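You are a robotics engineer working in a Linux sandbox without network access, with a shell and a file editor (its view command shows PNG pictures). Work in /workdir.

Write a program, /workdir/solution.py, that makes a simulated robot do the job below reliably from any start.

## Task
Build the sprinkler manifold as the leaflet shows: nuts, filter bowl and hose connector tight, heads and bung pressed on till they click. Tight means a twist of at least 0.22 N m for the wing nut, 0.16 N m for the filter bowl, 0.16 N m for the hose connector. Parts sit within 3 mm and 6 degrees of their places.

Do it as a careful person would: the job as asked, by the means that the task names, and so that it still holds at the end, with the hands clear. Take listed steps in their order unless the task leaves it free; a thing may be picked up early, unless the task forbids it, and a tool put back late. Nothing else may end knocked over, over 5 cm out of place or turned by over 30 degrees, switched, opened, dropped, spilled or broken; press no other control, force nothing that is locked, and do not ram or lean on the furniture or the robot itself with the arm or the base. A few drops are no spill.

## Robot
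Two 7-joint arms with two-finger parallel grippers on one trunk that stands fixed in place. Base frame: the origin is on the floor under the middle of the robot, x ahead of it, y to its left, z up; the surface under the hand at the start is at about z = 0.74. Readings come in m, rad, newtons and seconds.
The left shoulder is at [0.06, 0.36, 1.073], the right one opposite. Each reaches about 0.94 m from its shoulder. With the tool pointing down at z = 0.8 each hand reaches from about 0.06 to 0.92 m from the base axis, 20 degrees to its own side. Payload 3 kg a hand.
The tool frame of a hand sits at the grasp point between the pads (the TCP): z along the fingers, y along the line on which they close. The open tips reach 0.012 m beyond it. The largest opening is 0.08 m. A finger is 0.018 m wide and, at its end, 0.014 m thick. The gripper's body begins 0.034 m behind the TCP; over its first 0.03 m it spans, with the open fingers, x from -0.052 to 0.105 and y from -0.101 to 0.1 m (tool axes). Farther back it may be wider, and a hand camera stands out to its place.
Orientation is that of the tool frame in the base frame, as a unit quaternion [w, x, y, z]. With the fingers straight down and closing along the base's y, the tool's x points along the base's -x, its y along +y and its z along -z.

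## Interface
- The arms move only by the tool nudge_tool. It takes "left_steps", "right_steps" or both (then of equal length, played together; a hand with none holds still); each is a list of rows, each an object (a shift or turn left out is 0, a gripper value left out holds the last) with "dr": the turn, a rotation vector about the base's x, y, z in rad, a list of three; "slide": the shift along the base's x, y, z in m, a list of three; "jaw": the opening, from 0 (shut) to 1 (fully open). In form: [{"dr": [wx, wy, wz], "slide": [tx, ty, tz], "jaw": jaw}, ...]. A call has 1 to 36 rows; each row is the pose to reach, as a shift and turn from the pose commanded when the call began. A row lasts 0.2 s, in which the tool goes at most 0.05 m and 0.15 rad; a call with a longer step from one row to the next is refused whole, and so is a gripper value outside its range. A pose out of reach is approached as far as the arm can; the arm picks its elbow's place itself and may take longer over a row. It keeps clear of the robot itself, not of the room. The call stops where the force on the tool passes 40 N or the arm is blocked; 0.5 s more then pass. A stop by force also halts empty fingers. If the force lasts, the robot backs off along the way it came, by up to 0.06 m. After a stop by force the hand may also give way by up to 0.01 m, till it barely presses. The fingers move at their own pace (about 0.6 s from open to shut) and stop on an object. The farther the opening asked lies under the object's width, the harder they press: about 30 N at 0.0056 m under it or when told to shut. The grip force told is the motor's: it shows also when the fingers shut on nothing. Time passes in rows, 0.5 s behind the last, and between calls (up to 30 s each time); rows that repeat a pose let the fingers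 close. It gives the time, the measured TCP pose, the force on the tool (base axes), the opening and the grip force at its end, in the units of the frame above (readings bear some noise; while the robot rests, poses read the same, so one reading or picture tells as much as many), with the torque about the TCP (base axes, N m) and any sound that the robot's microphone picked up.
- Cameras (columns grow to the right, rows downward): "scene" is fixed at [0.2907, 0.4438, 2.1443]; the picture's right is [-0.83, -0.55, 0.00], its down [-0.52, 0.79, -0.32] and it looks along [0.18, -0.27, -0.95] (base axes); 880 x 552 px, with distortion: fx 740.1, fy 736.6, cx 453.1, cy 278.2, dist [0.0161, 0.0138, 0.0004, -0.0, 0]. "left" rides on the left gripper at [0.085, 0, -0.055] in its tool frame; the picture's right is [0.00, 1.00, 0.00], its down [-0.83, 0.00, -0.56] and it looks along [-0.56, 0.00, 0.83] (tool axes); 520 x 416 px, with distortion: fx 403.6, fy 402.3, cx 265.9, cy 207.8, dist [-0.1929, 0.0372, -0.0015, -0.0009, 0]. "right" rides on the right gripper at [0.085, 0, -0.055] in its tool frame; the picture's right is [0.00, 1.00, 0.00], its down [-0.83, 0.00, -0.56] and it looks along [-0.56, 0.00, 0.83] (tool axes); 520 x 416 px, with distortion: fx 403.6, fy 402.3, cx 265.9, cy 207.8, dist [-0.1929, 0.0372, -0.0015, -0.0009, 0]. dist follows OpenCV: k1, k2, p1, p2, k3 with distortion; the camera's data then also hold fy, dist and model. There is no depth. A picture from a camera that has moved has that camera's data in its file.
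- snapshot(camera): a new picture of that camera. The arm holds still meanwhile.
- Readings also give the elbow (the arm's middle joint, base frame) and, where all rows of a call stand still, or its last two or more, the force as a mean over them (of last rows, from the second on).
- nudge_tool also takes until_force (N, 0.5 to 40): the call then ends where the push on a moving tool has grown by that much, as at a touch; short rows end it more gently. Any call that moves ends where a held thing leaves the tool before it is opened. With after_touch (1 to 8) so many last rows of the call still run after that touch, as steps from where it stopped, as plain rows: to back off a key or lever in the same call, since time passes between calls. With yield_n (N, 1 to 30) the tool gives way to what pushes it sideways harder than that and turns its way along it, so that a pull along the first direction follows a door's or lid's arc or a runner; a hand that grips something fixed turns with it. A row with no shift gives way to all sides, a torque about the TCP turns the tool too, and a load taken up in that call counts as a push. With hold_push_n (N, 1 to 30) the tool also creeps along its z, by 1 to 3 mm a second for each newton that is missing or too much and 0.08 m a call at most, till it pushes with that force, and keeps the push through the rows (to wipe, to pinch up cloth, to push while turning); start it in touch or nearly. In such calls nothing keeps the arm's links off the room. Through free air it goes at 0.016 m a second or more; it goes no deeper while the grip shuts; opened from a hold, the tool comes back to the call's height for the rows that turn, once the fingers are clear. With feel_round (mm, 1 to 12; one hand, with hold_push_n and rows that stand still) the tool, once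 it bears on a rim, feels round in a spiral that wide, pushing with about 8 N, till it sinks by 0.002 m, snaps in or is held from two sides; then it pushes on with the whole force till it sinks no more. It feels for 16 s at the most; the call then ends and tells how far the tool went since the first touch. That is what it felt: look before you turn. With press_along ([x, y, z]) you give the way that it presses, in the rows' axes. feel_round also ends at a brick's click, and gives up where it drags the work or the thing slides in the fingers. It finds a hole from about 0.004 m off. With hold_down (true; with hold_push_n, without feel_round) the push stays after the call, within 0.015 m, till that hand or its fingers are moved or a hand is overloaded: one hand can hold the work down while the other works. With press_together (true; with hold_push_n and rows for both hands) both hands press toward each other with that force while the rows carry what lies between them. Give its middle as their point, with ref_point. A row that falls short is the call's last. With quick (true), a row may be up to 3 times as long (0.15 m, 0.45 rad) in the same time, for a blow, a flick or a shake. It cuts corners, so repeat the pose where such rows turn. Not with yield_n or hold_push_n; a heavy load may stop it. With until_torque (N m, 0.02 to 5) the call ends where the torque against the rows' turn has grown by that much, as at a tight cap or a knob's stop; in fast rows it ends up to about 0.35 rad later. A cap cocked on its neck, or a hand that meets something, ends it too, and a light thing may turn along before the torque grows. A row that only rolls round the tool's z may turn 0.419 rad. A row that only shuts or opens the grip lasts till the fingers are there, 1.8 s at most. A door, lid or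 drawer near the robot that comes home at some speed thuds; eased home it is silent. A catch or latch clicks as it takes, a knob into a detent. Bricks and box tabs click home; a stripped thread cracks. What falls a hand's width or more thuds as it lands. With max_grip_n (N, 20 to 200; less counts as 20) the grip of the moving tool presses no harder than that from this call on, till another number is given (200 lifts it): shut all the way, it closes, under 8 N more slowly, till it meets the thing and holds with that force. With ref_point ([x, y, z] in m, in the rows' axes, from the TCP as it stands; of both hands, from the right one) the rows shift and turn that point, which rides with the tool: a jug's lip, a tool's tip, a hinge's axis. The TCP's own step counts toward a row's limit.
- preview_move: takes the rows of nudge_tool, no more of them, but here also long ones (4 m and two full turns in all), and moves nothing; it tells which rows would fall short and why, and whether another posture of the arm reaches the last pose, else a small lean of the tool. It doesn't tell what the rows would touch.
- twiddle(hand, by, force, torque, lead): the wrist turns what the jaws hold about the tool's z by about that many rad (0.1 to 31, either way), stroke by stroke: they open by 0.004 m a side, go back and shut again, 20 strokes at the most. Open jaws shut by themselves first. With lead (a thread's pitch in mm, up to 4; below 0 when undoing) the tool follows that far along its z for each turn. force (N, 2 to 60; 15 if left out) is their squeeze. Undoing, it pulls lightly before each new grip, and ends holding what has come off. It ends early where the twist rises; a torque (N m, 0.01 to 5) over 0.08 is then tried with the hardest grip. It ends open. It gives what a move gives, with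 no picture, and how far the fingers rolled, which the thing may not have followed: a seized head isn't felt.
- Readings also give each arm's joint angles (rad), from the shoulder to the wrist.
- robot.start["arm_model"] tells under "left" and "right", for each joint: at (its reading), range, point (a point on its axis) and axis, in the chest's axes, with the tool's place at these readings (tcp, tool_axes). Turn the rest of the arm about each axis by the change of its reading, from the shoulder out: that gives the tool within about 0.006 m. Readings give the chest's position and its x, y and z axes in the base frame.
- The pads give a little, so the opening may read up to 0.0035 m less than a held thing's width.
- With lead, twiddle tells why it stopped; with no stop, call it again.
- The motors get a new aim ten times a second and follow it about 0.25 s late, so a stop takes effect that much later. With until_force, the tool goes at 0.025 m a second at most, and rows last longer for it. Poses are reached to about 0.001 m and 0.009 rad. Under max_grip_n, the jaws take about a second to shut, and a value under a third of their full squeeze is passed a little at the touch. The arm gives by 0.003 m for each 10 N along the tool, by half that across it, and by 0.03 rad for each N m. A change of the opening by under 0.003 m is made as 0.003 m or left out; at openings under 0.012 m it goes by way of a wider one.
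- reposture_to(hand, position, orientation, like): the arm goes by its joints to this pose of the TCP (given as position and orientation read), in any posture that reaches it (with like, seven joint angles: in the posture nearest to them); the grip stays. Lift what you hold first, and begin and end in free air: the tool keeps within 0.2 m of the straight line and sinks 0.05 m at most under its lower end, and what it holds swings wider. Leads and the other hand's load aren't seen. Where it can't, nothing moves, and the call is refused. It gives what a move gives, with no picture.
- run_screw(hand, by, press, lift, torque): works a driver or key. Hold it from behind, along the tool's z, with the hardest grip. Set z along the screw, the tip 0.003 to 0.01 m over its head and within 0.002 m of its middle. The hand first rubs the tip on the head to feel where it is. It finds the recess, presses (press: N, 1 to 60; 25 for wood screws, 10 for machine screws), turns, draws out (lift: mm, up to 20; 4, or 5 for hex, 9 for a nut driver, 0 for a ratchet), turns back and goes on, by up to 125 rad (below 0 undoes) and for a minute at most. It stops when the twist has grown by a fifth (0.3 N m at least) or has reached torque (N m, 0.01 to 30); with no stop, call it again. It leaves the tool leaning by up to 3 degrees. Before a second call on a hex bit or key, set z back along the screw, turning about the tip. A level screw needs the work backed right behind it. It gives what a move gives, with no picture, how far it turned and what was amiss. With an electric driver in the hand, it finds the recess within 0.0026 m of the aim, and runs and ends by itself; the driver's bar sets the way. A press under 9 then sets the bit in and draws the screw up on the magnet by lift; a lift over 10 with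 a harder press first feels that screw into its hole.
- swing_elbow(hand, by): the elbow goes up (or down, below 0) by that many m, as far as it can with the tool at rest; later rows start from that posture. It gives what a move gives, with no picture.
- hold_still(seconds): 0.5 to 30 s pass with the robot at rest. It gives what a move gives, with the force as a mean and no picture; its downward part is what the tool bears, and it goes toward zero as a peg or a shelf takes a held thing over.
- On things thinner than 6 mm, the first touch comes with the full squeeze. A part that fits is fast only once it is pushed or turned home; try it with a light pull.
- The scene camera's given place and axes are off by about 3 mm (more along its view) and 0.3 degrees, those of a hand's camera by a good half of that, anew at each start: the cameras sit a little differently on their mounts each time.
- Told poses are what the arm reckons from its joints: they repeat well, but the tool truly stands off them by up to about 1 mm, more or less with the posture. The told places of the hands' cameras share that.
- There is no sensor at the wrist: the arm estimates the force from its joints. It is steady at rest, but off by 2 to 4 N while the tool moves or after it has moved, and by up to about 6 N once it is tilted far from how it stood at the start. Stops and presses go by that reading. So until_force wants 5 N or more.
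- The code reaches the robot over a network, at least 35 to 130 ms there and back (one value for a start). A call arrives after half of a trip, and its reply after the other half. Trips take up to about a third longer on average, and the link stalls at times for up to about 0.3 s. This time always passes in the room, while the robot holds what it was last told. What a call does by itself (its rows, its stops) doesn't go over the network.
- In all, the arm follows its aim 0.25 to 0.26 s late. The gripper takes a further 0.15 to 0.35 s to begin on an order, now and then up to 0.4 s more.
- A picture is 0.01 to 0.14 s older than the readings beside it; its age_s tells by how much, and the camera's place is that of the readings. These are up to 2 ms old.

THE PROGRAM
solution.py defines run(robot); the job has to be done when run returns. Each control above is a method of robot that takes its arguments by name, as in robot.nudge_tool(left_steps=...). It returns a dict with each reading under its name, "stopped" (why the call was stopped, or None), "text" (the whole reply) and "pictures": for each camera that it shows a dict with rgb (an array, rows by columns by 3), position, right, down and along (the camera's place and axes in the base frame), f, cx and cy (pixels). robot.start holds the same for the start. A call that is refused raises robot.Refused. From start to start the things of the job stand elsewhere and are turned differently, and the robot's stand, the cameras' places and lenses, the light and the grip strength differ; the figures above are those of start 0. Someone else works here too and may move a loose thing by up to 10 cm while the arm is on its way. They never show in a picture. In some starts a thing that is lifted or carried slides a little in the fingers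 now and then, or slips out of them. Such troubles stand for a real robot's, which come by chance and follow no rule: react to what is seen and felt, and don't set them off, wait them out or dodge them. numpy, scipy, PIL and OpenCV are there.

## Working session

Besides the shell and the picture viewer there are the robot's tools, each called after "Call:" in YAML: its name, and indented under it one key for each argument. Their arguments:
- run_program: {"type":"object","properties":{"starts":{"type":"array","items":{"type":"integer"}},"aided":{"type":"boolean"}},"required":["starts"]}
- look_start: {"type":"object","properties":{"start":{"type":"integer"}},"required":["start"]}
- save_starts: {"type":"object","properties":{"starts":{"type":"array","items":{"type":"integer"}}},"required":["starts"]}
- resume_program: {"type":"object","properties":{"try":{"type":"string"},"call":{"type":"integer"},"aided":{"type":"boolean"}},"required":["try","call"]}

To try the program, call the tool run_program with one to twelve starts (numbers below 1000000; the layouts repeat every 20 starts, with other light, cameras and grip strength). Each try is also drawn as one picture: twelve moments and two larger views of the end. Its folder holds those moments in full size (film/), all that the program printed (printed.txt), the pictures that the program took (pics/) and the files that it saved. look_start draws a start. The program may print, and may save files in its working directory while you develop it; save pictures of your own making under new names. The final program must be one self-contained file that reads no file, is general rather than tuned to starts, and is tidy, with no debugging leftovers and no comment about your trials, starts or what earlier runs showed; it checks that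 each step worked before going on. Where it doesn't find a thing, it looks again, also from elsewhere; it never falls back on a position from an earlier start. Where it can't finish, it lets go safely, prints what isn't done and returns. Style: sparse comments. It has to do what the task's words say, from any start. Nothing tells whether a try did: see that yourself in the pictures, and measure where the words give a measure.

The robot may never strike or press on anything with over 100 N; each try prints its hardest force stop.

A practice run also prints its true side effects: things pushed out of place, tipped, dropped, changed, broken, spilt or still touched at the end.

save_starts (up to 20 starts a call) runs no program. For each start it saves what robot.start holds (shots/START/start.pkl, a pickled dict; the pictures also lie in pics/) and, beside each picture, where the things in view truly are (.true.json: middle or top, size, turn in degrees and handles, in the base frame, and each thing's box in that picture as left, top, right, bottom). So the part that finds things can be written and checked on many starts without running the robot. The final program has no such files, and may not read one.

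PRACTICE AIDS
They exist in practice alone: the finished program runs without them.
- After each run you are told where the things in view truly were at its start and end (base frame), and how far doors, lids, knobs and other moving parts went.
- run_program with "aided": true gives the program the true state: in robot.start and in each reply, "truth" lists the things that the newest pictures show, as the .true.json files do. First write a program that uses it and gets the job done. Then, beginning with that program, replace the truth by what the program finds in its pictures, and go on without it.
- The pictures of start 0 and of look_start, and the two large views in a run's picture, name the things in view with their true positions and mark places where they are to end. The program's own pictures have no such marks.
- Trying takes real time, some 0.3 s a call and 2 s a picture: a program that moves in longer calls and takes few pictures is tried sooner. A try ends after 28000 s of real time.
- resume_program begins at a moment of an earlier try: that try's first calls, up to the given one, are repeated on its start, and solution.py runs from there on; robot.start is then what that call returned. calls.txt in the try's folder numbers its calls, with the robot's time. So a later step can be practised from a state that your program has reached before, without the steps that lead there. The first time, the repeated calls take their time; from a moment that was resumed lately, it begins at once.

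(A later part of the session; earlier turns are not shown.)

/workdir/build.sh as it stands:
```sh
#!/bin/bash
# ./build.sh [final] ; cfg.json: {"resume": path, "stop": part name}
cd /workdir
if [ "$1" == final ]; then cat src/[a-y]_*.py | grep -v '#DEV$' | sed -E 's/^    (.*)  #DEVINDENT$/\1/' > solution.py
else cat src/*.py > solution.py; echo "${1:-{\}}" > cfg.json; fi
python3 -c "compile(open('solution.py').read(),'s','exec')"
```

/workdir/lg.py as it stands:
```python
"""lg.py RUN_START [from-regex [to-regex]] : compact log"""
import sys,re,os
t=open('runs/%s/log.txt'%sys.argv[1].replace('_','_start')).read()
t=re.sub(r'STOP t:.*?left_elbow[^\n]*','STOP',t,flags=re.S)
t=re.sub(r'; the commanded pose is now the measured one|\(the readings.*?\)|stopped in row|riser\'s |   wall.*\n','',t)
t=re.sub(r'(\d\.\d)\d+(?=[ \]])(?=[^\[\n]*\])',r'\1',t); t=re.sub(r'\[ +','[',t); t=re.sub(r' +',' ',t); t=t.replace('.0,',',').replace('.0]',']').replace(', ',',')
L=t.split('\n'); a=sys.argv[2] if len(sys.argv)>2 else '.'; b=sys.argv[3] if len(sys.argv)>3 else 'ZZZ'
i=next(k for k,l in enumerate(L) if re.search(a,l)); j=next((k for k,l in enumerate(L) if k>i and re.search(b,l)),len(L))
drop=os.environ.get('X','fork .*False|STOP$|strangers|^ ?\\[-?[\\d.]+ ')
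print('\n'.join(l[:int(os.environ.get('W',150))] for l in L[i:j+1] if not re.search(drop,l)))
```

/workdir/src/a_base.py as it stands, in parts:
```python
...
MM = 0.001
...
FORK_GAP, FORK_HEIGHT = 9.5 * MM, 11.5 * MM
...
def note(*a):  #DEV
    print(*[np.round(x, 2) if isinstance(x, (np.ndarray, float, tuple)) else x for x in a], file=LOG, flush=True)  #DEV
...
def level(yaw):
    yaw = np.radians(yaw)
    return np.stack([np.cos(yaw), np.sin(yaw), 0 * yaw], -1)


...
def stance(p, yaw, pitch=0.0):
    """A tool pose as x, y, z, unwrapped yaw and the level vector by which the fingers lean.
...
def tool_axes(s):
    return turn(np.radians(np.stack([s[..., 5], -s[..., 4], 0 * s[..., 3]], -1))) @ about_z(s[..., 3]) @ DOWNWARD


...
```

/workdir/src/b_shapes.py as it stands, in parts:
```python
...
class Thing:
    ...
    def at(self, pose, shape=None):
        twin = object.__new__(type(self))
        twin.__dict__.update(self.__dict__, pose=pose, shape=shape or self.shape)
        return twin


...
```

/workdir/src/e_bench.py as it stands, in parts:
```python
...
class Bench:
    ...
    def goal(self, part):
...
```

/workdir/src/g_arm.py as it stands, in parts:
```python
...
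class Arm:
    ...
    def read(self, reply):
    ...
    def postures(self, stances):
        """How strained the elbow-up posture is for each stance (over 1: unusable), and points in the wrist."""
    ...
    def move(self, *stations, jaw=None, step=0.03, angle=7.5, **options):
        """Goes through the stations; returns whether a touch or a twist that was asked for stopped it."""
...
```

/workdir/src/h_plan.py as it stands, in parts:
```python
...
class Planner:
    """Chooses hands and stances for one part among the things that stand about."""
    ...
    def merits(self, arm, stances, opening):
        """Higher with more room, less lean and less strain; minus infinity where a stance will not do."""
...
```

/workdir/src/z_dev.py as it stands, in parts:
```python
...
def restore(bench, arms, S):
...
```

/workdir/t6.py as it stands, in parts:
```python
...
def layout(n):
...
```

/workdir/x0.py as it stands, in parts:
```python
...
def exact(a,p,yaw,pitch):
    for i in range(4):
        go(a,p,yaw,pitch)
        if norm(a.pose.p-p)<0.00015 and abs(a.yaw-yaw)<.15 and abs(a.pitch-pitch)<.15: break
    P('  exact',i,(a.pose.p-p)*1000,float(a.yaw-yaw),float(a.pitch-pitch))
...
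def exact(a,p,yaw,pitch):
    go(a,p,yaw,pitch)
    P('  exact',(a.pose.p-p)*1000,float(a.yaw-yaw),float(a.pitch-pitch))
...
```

```bash
cd /workdir && ls runs | tail -15 && ls runs/038_start61 | head -40 | tr '\n' ' ' && sed -n 1,6p runs/038_start61/calls.txt | cut -c1-300 && cat t6.py t19.py rp.py t16.py
```

```text
037_start51
037_start54
037_start57
038_start60
038_start61
038_start64
038_start65
038_start69
038_start70
038_start71
038_start72
038_start74
038_start75
038_start77
038_start80
calls.txt cp_140.pkl cp_162.pkl cp_28.pkl cp_312.pkl cp_46.pkl cp_65.pkl film film.png log.txt pics printed.txt shots.pkl solution.py 1 2.0 s nudge_tool
2 2.0 s snapshot
3 4.0 s nudge_tool
4 4.1 s snapshot
5 11.4 s nudge_tool
6 15.2 s nudge_tool
from vis import *
import sys
D=dataset()
class Rb: pass
def layout(n):
    rb=Rb(); rb.start=pickle.load(open('shots/%d/start.pkl'%n,'rb'))
    T=list(D[n+20]['T']) if n+20 in D else []
    for f in glob.glob('shots/%d/pics/*.true.json'%n):
        for t in json.load(open(f))['things']:
            if not any(k['name']==t['name'] and norm(np.array(k['centre'])-t['centre'])<0.012 for k in T): T.append(t)
    B=Bench(); by=lambda n:[t for t in T if t['name']==n]
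    if by('mounting slab'): t=by('mounting slab')[0]; c=np.array(t['centre']); yaw=t['yaw']
    else:
        r=(by('long riser')+by('medium riser'))[0]; yaw=r['yaw']; c=np.array(r['centre'])-(0.295 if r['name'][0]=='l' else 0.235)*level(yaw)-0.035*level(yaw+90)
    yaw=wrap(yaw+90,180)-90
    B.frame=B.slab.pose=Pose([*c[:2],MAT_Z],about_z(yaw)); B.block.pose=B.frame*Pose([0.295,0.035,0])
    used=[]
    for p in B.parts:
        c=[t for t in by(tname(p.name)) if not any(t is u for u in used)]
        if not c: continue
        t=c[0]; used.append(t); yw=t['yaw']
        if p.shape is NUT: yw-=90
        tilt=t['tilt'] if t['tilt'] in(0,180) else p.lying
        sup=t['foot_top_z'][0] if tilt in(0,180) else (MAT_Z if abs(B.frame.inverse()(t['centre'])[0])<0.455 else TABLE_Z)
        p.pose=resting(p,attitude(yw,tilt),np.array(t['centre']),sup).pose
    if not B.pipe.pose: B.pipe.pose=B.frame*Pose([0,-0.15,0])
    return B,[Arm(rb,s) for s in('left','right')]
def d(s): return '%d/%d'%(s[3],np.sign(s[4:]@level(s[3])[:2])*round(norm(s[4:])))
if __name__=='__main__':
  for n in [int(a) for a in sys.argv[1].split(',')]:
    B,A=layout(n); t0=time.time(); out=[]
    for p in B.parts:
        o=p.name.replace("riser's ",'')+':'
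        J=object.__new__(Job); J.bench,J.arms=B,A
        if p.pose:
            J.inspect=lambda q:None
            def pick(q,m):
                global o,cur
                cur=q,m
                if q is not p: o+=' [%s]'%q.name
                if m.merit<3 or not m.final or norm(m.place[4:])>21: o+=' %s %s>%s m%.1f'%(m.grasp.arm.side[0],d(m.grasp.stance),d(m.place),m.merit)+'E'*int(m.grasp.endwise)
            def set_down(a,pl):
                global o
                q,m=cur; q.pose=settled(q.at(m.landing)).pose; o+=' @%d,%d'%tuple(B.frame.inverse()(q.centre)[:2]*1000)+('LYING' if q.pose.tilt>1 else ' t%d'%m.landing.tilt)
            J.pick,J.set_down,J.insert=pick,set_down,lambda a,b:None
            try: J.bring(p)
            except Trouble as e: o+=' NONE'
        p.mounted=True
        p.pose=B.goal(p); P=Planner(B,A,p)
        if p.shape is NUT: r=Planner(B,A,p,(B.slab,B.pipe)).fork_stroke(); o+=' FORK '+(str((r[0].side[0],r[1].keywords['lean'],int(r[2]))) if r else 'NONE')
        if p.shape in(BOWL,CONNECTOR): r=P.gripping_stroke(); o+=' TURN '+(str((r[0].side[0],r[1].keywords['pitch'],int(r[2]),int(r[3]))) if r else 'NONE')
        if p.push and not P.pressing(): o+=' NOPRESS'
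        if not o.endswith(':'): out.append(o)
    print(n,np.round(B.frame.p[:2],2),'%.0fs'%(time.time()-t0),' | '.join(out),flush=True)
from t16 import *
W=replay('038_start71',4); B=W[4][0]; shots=[W[k][3] for k in (2,4)]
for s,g in B.guesses(B.slab,shots): print(s,g.pose.p,g.pose.yaw)
cl=[Clues(s,'pale',[]) for s in shots]
for c in cl:
    for _,px,pl in c.blobs(B.slab):
        print(px,pl)
        for R in rests(B.slab)[5:10]:
            v,g=c.slide(resting(B.slab,R,c.shot.ground(px,0.775),MAT_Z)); print('  ',v,g.pose.p,g.pose.yaw,overlap(g,cl))
t=B.slab.at(Pose([0.79,0.008,MAT_Z],about_z(-90))); print(judged(t,cl,[])[0],overlap(t,cl))
mont([np.dstack([c.mine,c.other,c.other])[::-1,::-1].astype(np.uint8)*255 for c in cl],'v/a.png',2,1,['']*2)
"""./py rp.py RUN calls [thing] [crop] : overlay + classes for pictures of a run"""
from vis import *
import sys, os
_src=open('src/z_dev.py').read()
exec(_src[_src.index('def plain'):_src.index('def checkpoint')])
def rundir(r): return sorted(glob.glob('runs/%s*'%r))[0] if '_' not in r else 'runs/'+r
def records(r):
    d=rundir(r); out={}
    with open(d+'/shots.pkl','rb') as f:
        while True:
            try: n,side,pic,S=pickle.load(f)
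            except EOFError: break
            out[S['n']]=(d,side,pic,S)
    F=[f for f in sorted(glob.glob(d+'/pics/*.png'),key=lambda f:int(f.split('/')[-1].split('_')[0])) if '/000_' not in f]
    for k,f in zip(list(out)[::-1],F[::-1]): out[k][3]['file']=f
    return out
def picfile(rec):
    d,side,pic,S=rec
    return S['file']
def world(rec):
    d,side,pic,S=rec
    B=Bench(); A=[object.__new__(Arm) for _ in range(2)]; restore(B,A,S); arm=A[side=='right']
    p=dict(pic); p['rgb']=cv2.imread(picfile(rec))[:,:,::-1]
    shot=B.see(side,Shot(p,arm.mount,fingers(arm.pose,arm.opening)))
    return B,A,arm,shot
if __name__=='__main__':
    R=records(sys.argv[1])
    if len(sys.argv)<3: print({k:v[1][0] for k,v in R.items()}); sys.exit()
    ims=[];lab=[]
    mode=sys.argv[5] if len(sys.argv)>5 else 'oc'
    for k in [int(a) for a in sys.argv[2].split(',')]:
        B,A,arm,shot=world(R[k])
        things=[t for t in B.things(*arm.load) if t.name!='leaflet']+arm.load
        crop=int(sys.argv[4]) if len(sys.argv)>4 and sys.argv[4]!='0' else None
        if len(sys.argv)>3 and sys.argv[3]: things.sort(key=lambda t:t.name!=sys.argv[3])
        sc=max(1,round(200/crop)) if crop else 1
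        def cut(im):
            im=cv2.resize(im[::-1,::-1],None,fx=sc,fy=sc,interpolation=cv2.INTER_NEAREST)
            if crop:
                c=(shot.project(things[0].centre)*sc).astype(int); h=crop*sc
                im=cv2.copyMakeBorder(im,2*h,2*h,2*h,2*h,cv2.BORDER_CONSTANT); c=c.clip(-h,np.array(shot.size)*sc+h)+2*h; im=im[c[1]-h:c[1]+h,c[0]-h:c[0]+h]
            return im[::-1,::-1].copy()
        if 'r' in mode: ims.append(cut(shot.rgb[::-1,::-1,::-1])); lab.append(str(k))
        if 'o' in mode: ims.append(overlay(shot,things,scale=sc,crop=crop,gamma=0.7)); lab.append(str(k))
        if 'c' in mode: ims.append(cut(classes(shot))); lab.append(str(k))
    mont(ims,'v/a.png',min(len(ims),4 if ims[0].shape[1]<450 else 3) if len(ims)!=4 or ims[0].shape[1]<450 else 2,1,lab)
from rp import *
def replay(r,upto=9999):
    """shots with tints recomputed in order"""
    R=records(r); tints={}; out={}
    for k,rec in R.items():
        if k>upto: break
        rec[3]['tints']=tints
        B,A,arm,shot=world(rec); out[k]=(B,A,arm,shot,dict(tints))
    return out
if __name__=='__main__':
    W=replay('037_start47',82); ims=[];lab=[]
    for k,(B,A,arm,shot,t) in W.items():
        print(k,arm.side,t[arm.side],np.log(t[arm.side]/t[arm.side][1]))
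        if arm.side=='right' and k in (4,14,16) or k in (79,81,26): ims+=[shot.rgb[::-1,::-1,::-1].copy(),classes(shot)]; lab+=[str(k)]*2
    mont(ims,'v/a.png',4,0.85,lab)
```

```bash
cd /workdir && cat > x7.py <<'EOF'
def experiment(job):
    B=job.bench; arm=job.arms[0]; R=job.robot
    def show(tag):
        q=np.array(arm.reply[arm.side+'_joint angles']); arm.postures(arm.at[None])
        note(tag,'t',arm.reply['t'],'q',q,'model',arm.q[0],'elbow',arm.elbow,arm.stopped)
    def go(tag,p,yaw,pitch=0):
        try: arm.move(stance(p,yaw,pitch),step=0.045)
        except Trouble as e: note(e)
        show(tag)
    note(arm.limits.T)
    show('start')
    for k in range(2):
        go('near',[0.52,0.1,0.95],-60,45)
        go('near2',[0.52,0.1,0.95],-170,-45)
        go('far',[0.75,-0.1,0.95],-30,30)
        go('side',[0.6,0.3,0.95],80,-50)
        go('park',[0.5,0.48,1.1],0)
    go('work',[0.65,0.1,1.0],-20)
    r=R.swing_elbow(hand='left',by=0.2); arm.read(r); note(r['text'][-400:]); show('swung'); note(arm.pose.p*1000,arm.at)
    go('work',[0.65,0.1,1.01],-20); note(arm.pose.p*1000)
    for k in range(2):
        go('side',[0.6,0.3,0.95],80,-50)
        go('far',[0.75,-0.1,0.95],-30,30)
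        go('near2',[0.52,0.1,0.95],-170,-45)
        go('near',[0.52,0.1,0.95],-60,45)
        go('park',[0.5,0.48,1.1],0)
    go('work',[0.65,0.1,1.0],-20)
    arm.postures(arm.at[None])
    x,y,z,w=Rotation.from_matrix(tool_axes(arm.at)).as_quat()
    r=R.reposture_to(hand='left',position=arm.at[:3].tolist(),orientation=[w,x,y,z],like=arm.q[0].tolist()); arm.read(r); note(r['text'][-400:]); show('repostured'); note(arm.pose.p*1000,arm.at)
    go('work',[0.65,0.1,1.01],-20); note(arm.pose.p*1000)
    r=R.swing_elbow(hand='left',by=-0.1); arm.read(r); note(r['text'][-400:]); show('swung down')
    go('work',[0.65,0.1,1.0],-20)
    go('work',[0.7,0.0,1.0],-20)
    go('work',[0.65,0.1,1.0],-20)
    r=R.swing_elbow(hand='left',by=0.3); arm.read(r); note(r['text'][-400:]); show('swung up')
EOF
./build.sh '{"exp":"x7.py"}'
```

```text
(no output)
```

Call:
run_program:
  starts: [3]

```text
start 3: the program ran to its end; ended at 188 s after 60 calls; force stops 0; side effects: none; picture: runs/039_start3/film.png
truly, at the start (base frame, m): manifold pipe middle [0.5, 0.001, 0.775], turned -95.0 degrees; rubber grommet middle [0.45, -0.403, 0.763], turned -4.0 degrees; long riser middle [0.655, -0.308, 0.818], turned -95.0 degrees; rubber grommet middle [0.427, -0.283, 0.763], turned -141.0 degrees; short riser middle [0.609, -0.33, 0.792], turned -18.0 degrees; rubber grommet middle [0.519, -0.45, 0.763], turned -9.0 degrees; medium riser middle [0.661, -0.249, 0.808], turned -95.0 degrees; filter screen middle [0.604, 0.317, 0.779], turned 92.0 degrees; wing nut middle [0.568, 0.244, 0.759], turned -169.0 degrees; wing nut middle [0.484, 0.299, 0.759], turned 69.0 degrees; red sprinkler head middle [0.595, -0.376, 0.765], turned 173.0 degrees; green sprinkler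 head middle [0.423, -0.357, 0.765], turned -102.0 degrees; blue sprinkler head middle [0.701, -0.443, 0.765], turned -123.0 degrees; filter bowl middle [0.698, 0.404, 0.773], turned -138.0 degrees; hose connector middle [0.527, 0.364, 0.768], turned 47.0 degrees; flushing bung middle [0.538, 0.202, 0.765], turned -119.0 degrees
truly, at the end (base frame, m): manifold pipe middle [0.5, 0.001, 0.775], turned -95.0 degrees; rubber grommet middle [0.45, -0.403, 0.763], turned -4.0 degrees; long riser middle [0.655, -0.308, 0.818], turned -95.0 degrees; rubber grommet middle [0.427, -0.283, 0.763], turned -141.0 degrees; short riser middle [0.609, -0.33, 0.792], turned -18.0 degrees; rubber grommet middle [0.519, -0.45, 0.763], turned -9.0 degrees; medium riser middle [0.661, -0.249, 0.808], turned -95.0 degrees; filter screen middle [0.604, 0.317, 0.779], turned 92.0 degrees; wing nut middle [0.568, 0.244, 0.759], turned -169.0 degrees; wing nut middle [0.484, 0.299, 0.759], turned 69.0 degrees; red sprinkler head middle [0.595, -0.376, 0.765], turned 173.0 degrees; green sprinkler head middle [0.423, -0.357, 0.765], turned -102.0 degrees; blue sprinkler head middle [0.701, -0.443, 0.765], turned -123.0 degrees; filter bowl middle [0.698, 0.404, 0.773], turned -138.0 degrees; hose connector middle [0.527, 0.364, 0.768], turned 47.0 degrees; flushing bung middle [0.538, 0.202, 0.765], turned -119.0 degrees
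not done: []
```

```bash
cd /workdir && sed -E 's/ +/ /g' runs/039_start3/log.txt | cut -c1-420
```

```text
[[-2.86 -1.73 -2.86 0.1 -2.86 -0.58 -3.65]
 [ 2.86 1.73 2.86 3.04 2.86 3.12 2.08]]
start t 0.0 q [ 0.32 -0.18 0.1 2.28 0.02 1.04 0.4 ] model [ 0.42 -0.18 -0. 2.28 0. 1.04 0.42] elbow [0.08 0.34 1.4 ] 
near t 3.5 q [ 0.63 0.04 -0.1 2.45 1.76 0.36 -2.15] model [ 0.51 0.04 0.02 2.45 1.75 0.36 -2.14] elbow [0.14 0.31 1.38] 
near2 t 10.2 q [ 2.14 0.92 -1.31 2.48 1.27 0.14 -3.1 ] model [ 0.57 0.04 -0.02 2.45 -1.56 0.49 -1.02] elbow [-0.02 0.09 1.25] 
far t 15.4 q [ 1.3 1.24 -1.18 1.26 1.36 0.85 -0.47] model [ 0.59 0.81 -0. 1.36 -0.07 0.46 0.12] elbow [0.22 0.08 1.15] 
side t 20.4 q [ 0.91 0.72 -1.22 2.01 1.32 1.74 0.58] model [-0.15 0.32 0.01 2.05 0.87 1.27 0.78] elbow [0.26 0.23 1.29] 
park t 24.6 q [ 1.57 0.75 -2.06 2.27 0.67 1.35 -0.8 ] model [-0.27 -0.3 0. 2.32 0. 1.12 -0.27] elbow [0.13 0.17 1.33] 
near t 28.0 q [ 2. 0.52 -1.54 2.49 1.88 0.82 -1.99] model [ 0.51 0.04 0.02 2.45 1.74 0.36 -2.14] elbow [0.07 0.18 1.35] 
near2 t 33.1 q [ 2.22 1.28 -1.41 2.45 1.55 0.46 -3.2 ] model [ 0.57 0.04 -0.02 2.45 -1.56 0.49 -1.02] elbow [-0.06 0.07 1.15] 
far t 38.4 q [ 1.32 1.32 -1.3 1.26 1.48 0.92 -0.49] model [ 0.59 0.81 -0. 1.36 -0.07 0.46 0.12] elbow [0.21 0.08 1.13] 
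side t 43.4 q [ 0.93 0.78 -1.28 2. 1.37 1.8 0.56] model [-0.15 0.32 0.01 2.05 0.87 1.27 0.78] elbow [0.27 0.21 1.28] 
park t 47.6 q [ 1.51 0.84 -2.04 2.26 0.75 1.4 -0.87] model [-0.27 -0.3 0. 2.32 0. 1.12 -0.27] elbow [0.15 0.15 1.31] 
work t 51.0 q [ 1.46 0.99 -1.43 1.7 1. 1.38 -0.5 ] model [0.41 0.36 0. 1.77 0. 1.01 0.07] elbow [0.17 0.1 1.24] 
.3517, 1.0932]
right_orientation: [0.0, 0.0, 1.0, 0.0]
right_force: [-1.1, 1.0, 0.6]
right_ft_torque: [-0.07, -0.07, -0.06]
right_opening: 0.0799
right_gripper_force: 0.0
right_joint angles: [0.024, -0.225, -0.007, 2.262, -0.002, 1.105, 0.017]
right_elbow: [0.07, -0.3598, 1.3991]
chest position: [-0.0002, 0.0002, 1.0729]
chest axes: [[1.0, 0.0, -0.0001], [0.0, 1.0, -0.0001], [0.0001, 0.0001, 1.0]]
swung t 52.8 q [ 0.99 0.43 -0.65 1.77 0.3 1.04 -0.13] model [0.41 0.36 0. 1.77 0. 1.01 0.07] elbow [0.21 0.23 1.33] 
[ 649.8 101.5 1000.8] [ 0.65 0.1 1. -20.03 0.02 -0.02]
work t 54.4 q [ 0.99 0.42 -0.66 1.75 0.29 1.07 -0.12] model [0.41 0.35 0. 1.76 0. 1.04 0.07] elbow [0.21 0.23 1.33] 
[ 650.5 100.1 1009.8]
side t 59.0 q [ 0.54 0.42 -0.74 2.02 1.08 1.46 0.66] model [-0.15 0.32 0.01 2.05 0.87 1.27 0.78] elbow [0.25 0.31 1.34] 
far t 64.0 q [ 1.03 0.92 -0.61 1.32 0.72 0.56 -0.3 ] model [ 0.59 0.81 -0. 1.36 -0.07 0.46 0.12] elbow [0.25 0.13 1.21] 
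near2 t 69.2 q [ 2.08 0.62 -1.51 2.59 -0.48 -0.04 -1.73] model [ 0.57 0.04 -0.02 2.45 -1.56 0.49 -1.02] elbow [0.04 0.16 1.33] 
near t 74.2 q [ 0.08 0.29 0.08 2.38 -1.45 -0.57 0.69] model [ 0.51 0.04 0.02 2.45 1.74 0.36 -2.14] elbow [0.23 0.34 1.35] 
park t 79.1 q [-2.1 0.76 2.06 2.27 -0.67 1.35 0.27] model [-0.27 -0.3 0. 2.32 0. 1.12 -0.27] elbow [0.03 0.56 1.33] 
side t 83.3 q [-1.27 0.8 1.25 2.11 0.12 0.96 1.27] model [-0.15 0.32 0.01 2.05 0.87 1.27 0.78] elbow [0.21 0.57 1.27] 
far t 88.3 q [ 0.11 0.96 0.69 1.29 -0.91 0.63 0.53] model [ 0.59 0.81 -0. 1.36 -0.07 0.46 0.12] elbow [0.35 0.27 1.2 ] 
near2 t 93.5 q [-0.16 0.05 0.72 2.45 -1.58 0.52 -1.01] model [ 0.57 0.04 -0.02 2.45 -1.56 0.49 -1.02] elbow [0.15 0.32 1.38] 
near t 98.5 q [-0.85 0.56 1.06 2.32 -1.95 -0.18 0.96] model [ 0.51 0.04 0.02 2.45 1.74 0.36 -2.14] elbow [0.25 0.46 1.32] 
park t 102.8 q [-2.08 0.78 2.05 2.27 -0.69 1.36 0.29] model [-0.27 -0.3 -0. 2.32 0. 1.12 -0.27] elbow [0.03 0.57 1.32] 
work t 105.4 q [-0.52 0.69 1.14 1.73 -0.67 1.18 0.47] model [0.41 0.36 0. 1.77 0. 1.01 0.07] elbow [0.29 0.41 1.3 ] 
0.5381, -0.3518, 1.0931]
right_orientation: [0.0, 0.0, 1.0, 0.0]
right_force: [0.1, 0.6, -0.4]
right_ft_torque: [-0.04, 0.02, -0.02]
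right_opening: 0.0799
right_gripper_force: 0.0
right_joint angles: [0.024, -0.223, -0.007, 2.262, -0.002, 1.105, 0.017]
right_elbow: [0.07, -0.3598, 1.3991]
chest position: [-0.0002, -0.0, 1.0729]
chest axes: [[1.0, 0.0, 0.0], [0.0, 1.0, 0.0001], [0.0, -0.0001, 1.0]]
repostured t 108.0 q [ 0.4 0.36 0.01 1.77 -0.01 1.02 0.07] model [0.41 0.36 0. 1.77 0. 1.01 0.07] elbow [0.23 0.29 1.34] 
[ 649.8 100.2 1000.3] [ 0.65 0.1 1. -20.01 -0.05 0.01]
work t 108.9 q [ 0.4 0.35 0.01 1.76 -0.01 1.04 0.07] model [ 0.42 0.35 -0. 1.76 -0. 1.04 0.07] elbow [0.23 0.29 1.34] 
[ 650. 100.2 1010. ]
.5381, -0.3518, 1.0931]
right_orientation: [0.0, 0.0, 1.0, 0.0]
right_force: [0.8, 0.1, -0.4]
right_ft_torque: [-0.04, 0.04, 0.02]
right_opening: 0.0799
right_gripper_force: 0.1
right_joint angles: [0.024, -0.223, -0.007, 2.262, -0.002, 1.105, 0.017]
right_elbow: [0.07, -0.3598, 1.3991]
chest position: [-0.0001, 0.0001, 1.0729]
chest axes: [[1.0, 0.0001, 0.0], [-0.0001, 1.0, 0.0], [0.0, 0.0, 1.0]]
swung down t 111.5 q [-0.63 0.98 1.44 1.69 -0.99 1.39 0.62] model [ 0.42 0.35 -0. 1.76 -0. 1.04 0.07] elbow [0.33 0.45 1.24] 
work t 112.3 q [-0.62 0.98 1.42 1.7 -0.99 1.38 0.62] model [ 0.42 0.36 -0. 1.77 -0. 1.01 0.07] elbow [0.33 0.45 1.24] 
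work t 114.3 q [-0.19 1.08 1.26 1.23 -1.01 1.48 0.58] model [0.51 0.66 0. 1.29 0. 1.19 0.16] elbow [0.36 0.34 1.2 ] 
work t 116.3 q [-0.62 0.98 1.42 1.7 -0.99 1.37 0.62] model [0.42 0.36 0. 1.77 0. 1.01 0.07] elbow [0.33 0.45 1.24] 
.5382, -0.3523, 1.0932]
right_orientation: [0.0, 0.0, 1.0, 0.0]
right_force: [-1.3, 0.8, -0.4]
right_ft_torque: [-0.16, -0.24, -0.07]
right_opening: 0.0799
right_gripper_force: 0.1
right_joint angles: [0.024, -0.223, -0.007, 2.26, -0.002, 1.105, 0.017]
right_elbow: [0.07, -0.3598, 1.3991]
chest position: [-0.0002, -0.0, 1.0729]
chest axes: [[1.0, 0.0, 0.0], [0.0, 1.0, 0.0001], [0.0, -0.0001, 1.0]]
swung up t 118.2 q [-0.09 0.42 0.58 1.76 -0.26 1.04 0.23] model [0.42 0.36 0. 1.77 0. 1.01 0.07] elbow [0.25 0.33 1.33] 
[33][35][38][40][42] calib right [ 2.06 -0.23 -2.34] 0.71
[45][47][50][52][54] calib left [ 0.79 -0.71 4.33] 0.64
[57][59] survey: missing [] weak []
```

```bash
cd /workdir
cat > t20.py <<'EOF'
from t6 import *
for n in (3,10,19,0,17):
    B,A=layout(n); B.pipe.pose=B.goal(B.pipe); B.pipe.mounted=True
    for p in B.parts[1:3]:
        p.pose=B.goal(p); p.mounted=True
        P=Planner(B,A,p,(B.slab,B.pipe))
        contact=B.goal(p)([0,0,FORK_HEIGHT+2*MM])
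        for arm in A:
            for lean in (10,19,24):
                yaws=arm.yaws(contact,15)
                s=stance(contact,yaws); s[...,4:]=lean*level(B.pipe.pose.yaw+90)[:2]; s[...,:3]-=tool_axes(s)@[0,0,0.01]
                st,w=arm.postures(s)
                m=P.merits(arm,s,FORK_GAP)
                print(n,p.name[0],arm.side[0],lean,int(yaws[0]),''.join('.' if np.isfinite(x) else 'S' if t>=1 else 'x' for x,t in zip(m,st)),arm.q[10].round(2),st[10].round(2))
EOF
./py t20.py
```

```text
3 l l 10 -240 .....................S [ 0.53  0.62 -0.01  1.97 -0.18  0.4  -0.88] 0.88
3 l l 19 -240 SSSSSSSSSSSSSSSSSSSSSS [ 0.52  0.61 -0.03  2.04 -0.56  0.22 -0.54] 1.32
3 l l 24 -240 SSSSSSSSSSSSSSSSSSSSSS [ 0.52  0.62 -0.06  2.03 -0.89  0.16 -0.23] 1.47
3 l r 10 -75 S..................... [ 0.64  0.72 -0.01  1.77 -0.22  0.53 -0.49] 0.55
3 l r 19 -75 SS.................... [ 0.64  0.7  -0.02  1.84 -0.54  0.4  -0.2 ] 0.87
3 l r 24 -75 SSS................... [ 0.65  0.7  -0.03  1.85 -0.77  0.37  0.01] 0.96
3 r l 10 -240 .....................S [ 0.66  0.72 -0.01  1.77 -0.19  0.51 -0.76] 0.61
3 r l 19 -240 SSSSSSSSSSSSSSSSSSSSSS [ 0.66  0.7  -0.02  1.85 -0.5   0.34 -0.47] 1.02
3 r l 24 -240 SSSSSSSSSSSSSSSSSSSSSS [ 0.66  0.7  -0.03  1.87 -0.75  0.29 -0.24] 1.16
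3 r r 10 -90 SS.................... [ 0.52  0.59 -0.01  2.02 -0.25  0.4  -0.31] 0.88
3 r r 19 -90 SSSSSSSSSSSSSSSSSSSSSS [ 0.51  0.58 -0.03  2.06 -0.67  0.27  0.07] 1.21
3 r r 24 -90 SSSSSSSSSSSSSSSSSSSSSS [ 0.51  0.59 -0.04  2.06 -0.97  0.24  0.35] 1.28
10 l l 10 -225 .....................S [ 0.48  0.67 -0.    1.87 -0.14  0.44 -0.71] 0.79
10 l l 19 -225 SSSSSSSSSSSSSSSSSSSSSS [ 0.47  0.66 -0.02  1.96 -0.44  0.23 -0.44] 1.29
10 l l 24 -225 SSSSSSSSSSSSSSSSSSSSSS [ 0.47  0.66 -0.05  1.97 -0.73  0.15 -0.17] 1.5
10 l r 10 -75 S..................... [ 0.63  0.83 -0.01  1.55 -0.19  0.63 -0.53] 0.29
10 l r 19 -75 SS.................... [ 0.64  0.81 -0.01  1.64 -0.46  0.49 -0.29] 0.65
10 l r 24 -75 SSS................... [ 0.65  0.8  -0.02  1.67 -0.65  0.44 -0.11] 0.78
10 r l 10 -240 .....................S [ 0.6   0.77 -0.    1.69 -0.16  0.53 -0.84] 0.54
10 r l 19 -240 SSSSSSSSSSSSSSSSSSSSSS [ 0.6   0.74 -0.02  1.78 -0.43  0.35 -0.59] 1.01
10 r l 24 -240 SSSSSSSSSSSSSSSSSSSSSS [ 0.6   0.74 -0.03  1.81 -0.66  0.27 -0.38] 1.19
10 r r 10 -90 SS.................... [ 0.52  0.69 -0.01  1.84 -0.21  0.48 -0.35] 0.66
10 r r 19 -90 SSSSSSSSSSSSSSSSSSSSSS [ 0.52  0.67 -0.02  1.9  -0.55  0.34 -0.04] 1.03
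10 r r 24 -90 SSSSSSSSSSSSSSSSSSSSSS [ 0.52  0.67 -0.03  1.91 -0.81  0.3   0.2 ] 1.14
19 l l 10 -225 ....................SS [ 0.46  0.61 -0.01  2.   -0.2   0.39 -0.68] 0.91
19 l l 19 -225 SSSSSSSSSSSSSSSSSSSSSS [ 0.45  0.6  -0.03  2.06 -0.6   0.22 -0.32] 1.32
19 l l 24 -225 SSSSSSSSSSSSSSSSSSSSSS [ 0.45  0.6  -0.06  2.05 -0.93  0.17 -0.01] 1.45
19 l r 10 -75 S..................... [ 0.68  0.82 -0.01  1.58 -0.18  0.61 -0.49] 0.35
19 l r 19 -75 SS.................... [ 0.69  0.8  -0.02  1.67 -0.45  0.45 -0.25] 0.75
19 l r 24 -75 SSS................... [ 0.69  0.79 -0.02  1.7  -0.65  0.39 -0.06] 0.9
19 r l 10 -240 .....................S [ 0.58  0.71 -0.01  1.79 -0.2   0.5  -0.82] 0.62
19 r l 19 -240 SSSSSSSSSSSSSSSSSSSSSS [ 0.58  0.69 -0.02  1.87 -0.52  0.35 -0.53] 1.01
19 r l 24 -240 SSSSSSSSSSSSSSSSSSSSSS [ 0.58  0.69 -0.03  1.88 -0.77  0.29 -0.3 ] 1.14
19 r r 10 -75 S..................... [ 0.56  0.69 -0.01  1.83 -0.19  0.47 -0.59] 0.69
19 r r 19 -75 SSSSSSSSSSSSSSSSSSSSSS [ 0.56  0.68 -0.02  1.91 -0.52  0.31 -0.29] 1.1
19 r r 24 -75 SSSSSSSSSSSSSSSSSSSSSS [ 0.56  0.68 -0.04  1.92 -0.79  0.25 -0.04] 1.24
0 l l 10 -225 ....................SS [ 0.5   0.67 -0.    1.89 -0.15  0.43 -0.68] 0.8
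0 l l 19 -225 SSSSSSSSSSSSSSSSSSSSSS [ 0.49  0.65 -0.02  1.97 -0.47  0.24 -0.39] 1.29
0 l l 24 -225 SSSSSSSSSSSSSSSSSSSSSS [ 0.49  0.66 -0.05  1.97 -0.76  0.16 -0.12] 1.48
0 l r 10 -75 S..................... [ 0.63  0.79 -0.01  1.63 -0.2   0.6  -0.53] 0.39
0 l r 19 -75 SS.................... [ 0.63  0.77 -0.02  1.71 -0.49  0.46 -0.27] 0.73
0 l r 24 -75 SSS................... [ 0.64  0.76 -0.02  1.73 -0.69  0.41 -0.08] 0.85
0 r l 10 -240 .....................S [ 0.63  0.76 -0.    1.7  -0.16  0.53 -0.81] 0.54
0 r l 19 -240 ....................SS [ 0.63  0.74 -0.02  1.79 -0.44  0.35 -0.56] 0.99
0 r l 24 -240 SSSSSSSSSSSSSSSSSSSSSS [ 0.62  0.74 -0.03  1.81 -0.68  0.28 -0.34] 1.17
0 r r 10 -90 SS.................... [ 0.51  0.65 -0.01  1.9  -0.22  0.45 -0.35] 0.74
0 r r 19 -90 SSSSSSSSSSSSSSSSSSSSSS [ 0.51  0.64 -0.02  1.96 -0.59  0.31 -0.01] 1.09
0 r r 24 -90 SSSSSSSSSSSSSSSSSSSSSS [ 0.51  0.64 -0.04  1.96 -0.86  0.27  0.24] 1.19
17 l l 10 -225 .....................S [ 0.51  1.25 -0.    0.79 -0.09  0.95 -0.75] 0.71
17 l l 19 -225 ....................SS [ 0.52  1.12 -0.01  1.08 -0.22  0.65 -0.64] 0.25
17 l l 24 -225 ....................SS [ 0.52  1.09 -0.01  1.17 -0.33  0.52 -0.54] 0.57
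17 l r 10 -90 S..................... [ 0.44  1.06 -0.    1.13 -0.12  0.8  -0.54] 0.0
17 l r 19 -90 SS.................... [ 0.44  1.   -0.01  1.3  -0.29  0.57 -0.38] 0.45
17 l r 24 -90 SS.................... [ 0.44  0.98 -0.02  1.37 -0.44  0.47 -0.25] 0.7
17 r l 10 -240 SSSSSSSSSSSSSSSSSSSSSS [ 0.62  1.61 -0.01  0.55 -0.08  1.25 -0.94] 78.75
17 r l 19 -240 SSSSSSSSSSSSSSSSSSSSSS [ 0.63  1.51 -0.01  0.55 -0.19  0.99 -0.86] 64.9
17 r l 24 -240 SSSSSSSSSSSSSSSSSSSSSS [ 0.63  1.4  -0.01  0.58 -0.28  0.82 -0.78] 1.39
17 r r 10 -90 S....................S [ 0.32  0.91 -0.    1.43 -0.11  0.65 -0.64] 0.25
17 r r 19 -90 S..................... [ 0.33  0.87 -0.01  1.56 -0.3   0.43 -0.47] 0.81
17 r r 24 -90 SSSSSSSSSSSSSSSSSSSSSS [ 0.32  0.86 -0.02  1.61 -0.47  0.32 -0.31] 1.07
```

View /workdir/start0/pics/000_scene.png

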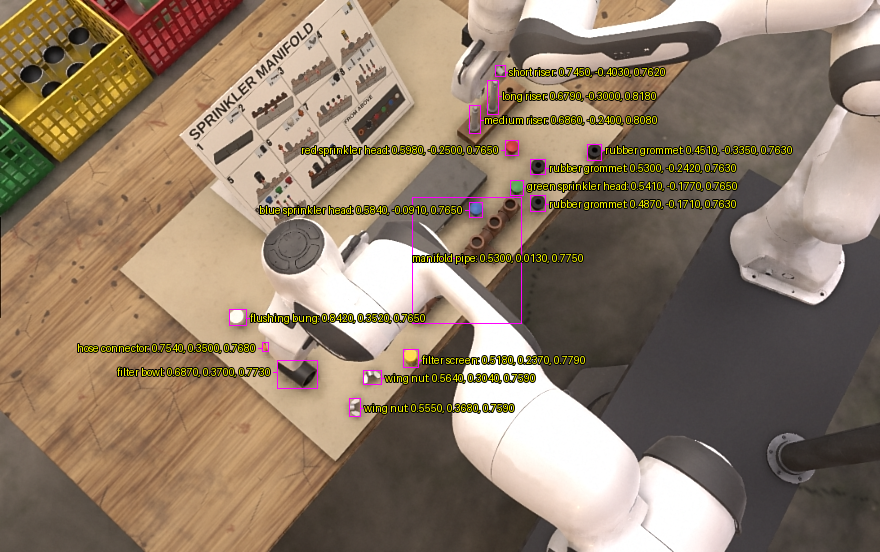

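```bash
cd /workdir && for s in 69 75 80 77 72 74; do echo "--- $s"; python3 lg.py 038_$s '== short grommet' '== short riser call' 2>/dev/null | head -60; done | cut -c1-150 | head -150
```

```text
--- 69
== short grommet call 46 t 100.0 cpu 22
[49][51] inspect short grommet [(0.93,0,0,[205,-169,11])]
 move short grommet right 15/0 30/0 7.97 True 0
[53] hover 0.87 [0.9 1. ] [0.1 0.0 0]
[57] picked 0.77 26.4 [0.0 0.1 -0]
[59] hold 0.18 [-0.1 -0.0 -0] 0.2 [-0.5 -0.0 -2.1] 0.51 [0.0 0.8]
!! the short grommet does not sit right in the hand call 59
 set down False -8.11
[68][70] inspect short grommet []
!! the short grommet is not where it was call 70
[73][75] inspect short grommet [(0.91,0,0,[433,-192,11])]
 move short grommet right -15/0 30/0 7.84 True 0
[77] hover 0.85 [1. 1.] [-0.0 0.0 -0]
[81] picked 0.57 26.4 [-0.0 0.1 0]
[83] hold 0.23 [0.2 0.0 0.1] 0.58 [1.5 -0.0 1.6 ] -0.16 [1. 0.8]
!! the short grommet slipped out of the hand call 86
[90][93] inspect short grommet [(0.73,79,-99,[463,-15,2])]
 move short grommet right -98/-51 90/28 3.09 True 0
[95] hover 0.65 [0.9 1. ] [0.5 0.0 -0]
[99] picked 0.57 26.2 [0.3 0.3 1.1]
[101] hold 0.12 [0.1 -0.0 0] 0.26 [-2.9 0.0 -1.4] 2.86 [1. 0.8]
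!! the short grommet does not sit right in the hand call 101
 set down False -6.44
[109][111] inspect short grommet [(0.88,180,0,[47,-131,11])]
[114][116][119][121] survey: missing ["long grommet"] weak []
 move short grommet left -120/-51 0/39 3.31 False 90
[123] hover 0.81 [1. 1.] [-0.2 0.3 0]
[127] picked 0.77 24.9 [-0.3 -0.1 0]
 set down True -2.02
[134][136] inspect short grommet [(0.69,79,-1,[60,-131,14])]
[139][141][144][146] survey: missing ["long grommet"] weak []
 move short grommet right 0/-30 120/37 4.04 False 12
[148] hover 0.53 [0.9 1. ] [-1.9 -0.2 -0.1]
[152] picked 0.43 26.5 [0.3 -0.2 0.3]
 set down False -7.9
[159][161] inspect short grommet [(0.93,0,0,[-54,-149,11])]
 move short grommet right 30/0 30/0 8.59 True 0
[163] hover 0.87 [0.9 1. ] [-0. 0.0 0. ]
[167] picked 0.56 24.4 [0.5 0.0 0.4]
[169] hold 0.15 [0.3 0.2 0.2] 0.27 [-0.8 0.0 1.1] -9.01 [1. 0.8]
!! the short grommet does not sit right in the hand call 169
 set down True -5.71
[178][180] inspect short grommet [(0.92,0,0,[60,-135,11])]
[183][185][188][190] survey: missing ["long grommet"] weak []
 move short grommet right 30/0 30/0 8.34 True 0
[193] hover 0.86 [0.9 1. ] [0.3 0.0 0]
[197] picked 0.72 26.2 [0.1 -0.0 0]
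[199] hold 0.22 [-0.3 0.0 -0.2] 0.27 [0.8 -0. -2.1] 1.8 [0.9 0.8]
!! the short grommet does not sit right in the hand call 199
!!CRASH xception occurred:

Traceback (most recent call last):
 File "exp",line 14,in experiment
 File "solution.py",line 1850,in mount
 self.recover()
 ~~~~~~~~~~~~^^
 File "solution.py",line 1824,in recover
 self.set_down(arm,move.place)
 ~~~~~~~~~~~~~^^^^^^^^^^^^^^^^^
 File "solution.py",line 1549,in set_down
--- 75
== short grommet call 46 t 100.3 cpu 21
[49][51] inspect short grommet [(0.92,0,0,[426,-25,11])]
 move short grommet right 90/20 30/20 6.35 True 0
[53] hover 0.82 [0.9 1. ] [-0.0 0.1 0]
[57] picked 0.62 24.5 [-0.4 0.1 0.4]
[59] hold 0.43 [0.4 0.0 0.2] 0.6 [1.8 0.0 1] 0.94 [1. 0.8]
 push 7 7.3/13 [0.2 -0.1]
[65] seen 0.6 1.0 [0.0 -0.1 10.5 ] 0.23 t 138.7
 pressed -0.81
[71] track 0.66 [-0.8 -0.7 -0] -0.43
 seen 0.9 0.84 [-0.1 -0.0 -0] -0.2 t 159.2
== medium grommet call 71 t 159.2 cpu 23
[74][76] inspect medium grommet [(0.92,0,0,[424,-177,11])]
 move medium grommet right 150/10 30/10 6.64 True 0
[78] hover 0.81 [1. 1.] [-0.4 0.3 0.1]
[82] picked 0.53 26.0 [-0.1 -0.0 -0.5]
[84] hold 0.16 [-0.2 -0.0 -0.1] 0.28 [-2.0 -0.0 -1.5] 3.61 [0.1 0.8]
!! the medium grommet does not sit right in the hand call 84
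 set down False -7.84
[92][94] inspect medium grommet []
!! the medium grommet is not where it was call 94
[97][99] inspect medium grommet [(0.89,0,0,[412,49,11])]
 move medium grommet right -60/10 30/10 7.17 True 0
[101] hover 0.87 [0.9 1. ] [0.0 -0.2 0]
[105] picked 0.73 25.4 [0.0 -0.2 0]
[107] hold 0.74 [0.1 -0.1 0] 0.75 [0.4 -0.1 -0.1] 0.05 [0.9 0.8]
 push 7 6.6/13 [-0. -0.4]
[113] seen 0.82 1.0 [0.0 -0.0 11] 0.04 t 246.2
 pressed -0.74
[119] seen 0.92 0.84 [0.0 0.0 -0.2] -0.13 t 269.0
== long grommet call 119 t 269.0 cpu 27
[122][124][127][129] survey: missing [] weak [('bung',0.61)]
[131][133] inspect long grommet [(0.9,180,0,[401,-147,11])]
 move long grommet right 120/38 150/-52 3.79 False 90
[135] hover 0.72 [1. 1.] [-0.0 -0.4 -0.3]
[139] picked 0.64 26.4 [0.0 -0.0 -0.4]
 set down True -0.45
[146][148] inspect long grommet [(0.68,79,-32,[56,-159,14])]
 move long grommet left -32/-30 -120/37 5.12 False 12
[151] hover 0.51 [0.9 1. ] [-0.7 0.1 -0]
[155] picked 0.37 24.5 [0.5 -0.2 0]
 set down True 1.15
[161][163] inspect long grommet [(0.93,0,0,[-4,-150,11])]
 move long grommet left -15/0 -30/0 8.24 True 0
[165] hover 0.88 [0.9 1. ] [0.3 0.0 0]
[169] picked 0.78 25.1 [0.0 0.1 0.3]
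[171] hold 0.73 [0.0 -0.0 0] 0.74 [0.3 -0.0 -0.1] 0.2 [0.9 0.8]
 push 7 7.1/13 [0.0 -0.1]
[177] seen 0.85 0.96 [0.0 -0.0 11.2] -0.26 t 386.9
 pressed -1.47
[183] seen 0.91 0.84 [0.0 0.0 -0] -0.46 t 400.2
== short riser call 183 t 400.2 cpu 33
--- 80
== short grommet call 47 t 105.7 cpu 23
[50][52] inspect short grommet [(0.93,0,0,[254,-119,11])]
 move short grommet left -45/0 -30/0 8.71 True 0
[55] hover 0.87 [1. 1.] [-0.0 -0.6 0.1 ]
[59] picked 0.64 25.9 [0.4 0.0 -0]
[61] hold 0.33 [0.4 0.0 0.2] 0.6 [1.7 0.0 0.8] 0.14 [1. 0.8]
!! the short grommet slipped out of the hand call 64
[68][70] inspect short grommet [(0.9,0,0,[189,-169,11])]
 move short grommet left -45/0 -30/0 8.56 True 0
[72] hover 0.87 [0.9 1. ] [0.0 0.2 -0]
[76] picked 0.73 26.4 [0.0 -0.0 0.4]
[78] hold 0.2 [-0.1 0.1 -0] 0.21 [-0.6 0.0 -1] -3.57 [0.5 0.8]
!! the short grommet does not sit right in the hand call 78
 set down True 0.61
[86][88] inspect short grommet [(0.78,79,-211,[4,-117,14])]
 move short grommet right 149/-48 105/31 2.42 True 0
[92] hover 0.6 [0.9 1. ] [0.4 0.5 -0]
[96] picked 0.47 24.5 [0.4 0.1 0.5]
[98] hold 0.14 [-0.0 0.0 -0] 0.31 [4.3 0.1 2.3] 3.95 [0.7 1. ]
!! the short grommet does not sit right in the hand call 98
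 set down False -6.02
[106][108] inspect short grommet [(0.92,0,0,[356,-187,11])]
 move short grommet left -60/10 -90/10 7.68 True 0
[111] hover 0.86 [0.9 1. ] [-0.1 -0.8 0.2]
[115] picked 0.8 26.4 [0.5 -0.2 0.4]
[117] hold 0.17 [0.0 -0.0 0] 0.22 [-3.1 0.0 -4.3] -2.3 [0.7 0.8]
!! the short grommet does not sit right in the hand call 117
 set down False -7.55
[125][127] inspect short grommet [(0.71,79,31,[-116,-130,14])]
 move short grommet left -149/20 -30/-51 4.13 False 8
[129] hover 0.68 [0.9 1. ] [1.0 0.5 -0.6]
[133] picked 0.65 26.6 [0.1 -0.0 -0.7]
!! the short grommet slipped out of the hand call 134
[138][140] inspect short grommet [(0.76,79,-241,[2,-124,14])]
[143][145][148][150] survey: missing ["long grommet"] weak []
```

```bash
cd /workdir && cat pv.py raw.py; ./py pv.py "short riser's grommet" 90 r 038_69:81,83,167,169,197,199 038_80:59,61
```

```text
"""./py pv.py thing crop mode RUN:call,call RUN:call ... """
import sys,subprocess,cv2
from dev import mont
ims=[]
for a in sys.argv[4:]:
    r,c=a.split(':')
    for k in c.split(','):
        subprocess.run(['./py','rp.py',r if '_' not in r else r.replace('_','_start'),k,*sys.argv[1:4]],check=True); ims.append(cv2.imread('v/a.png'))
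mont(ims,'v/a.png',max(1,1700//ims[0].shape[1]),1,['']*len(ims))
"""raw.py cols scale RUN_START:calls ... : raw pictures"""
from rp import *
ims=[];lab=[]
for a in sys.argv[3:]:
    r,c=a.split(':'); R=records(r.replace('_','_start'))
    for k in c.split(','):
        im=cv2.imread(R[int(k)][3]['file'])[::-1,::-1]; ims.append((255*(im/255.)**float(os.environ.get('G',0.75))).astype(np.uint8)); lab.append(r[4:]+':'+k)
mont(ims,'v/a.png',int(sys.argv[1]),float(sys.argv[2]),lab)
```

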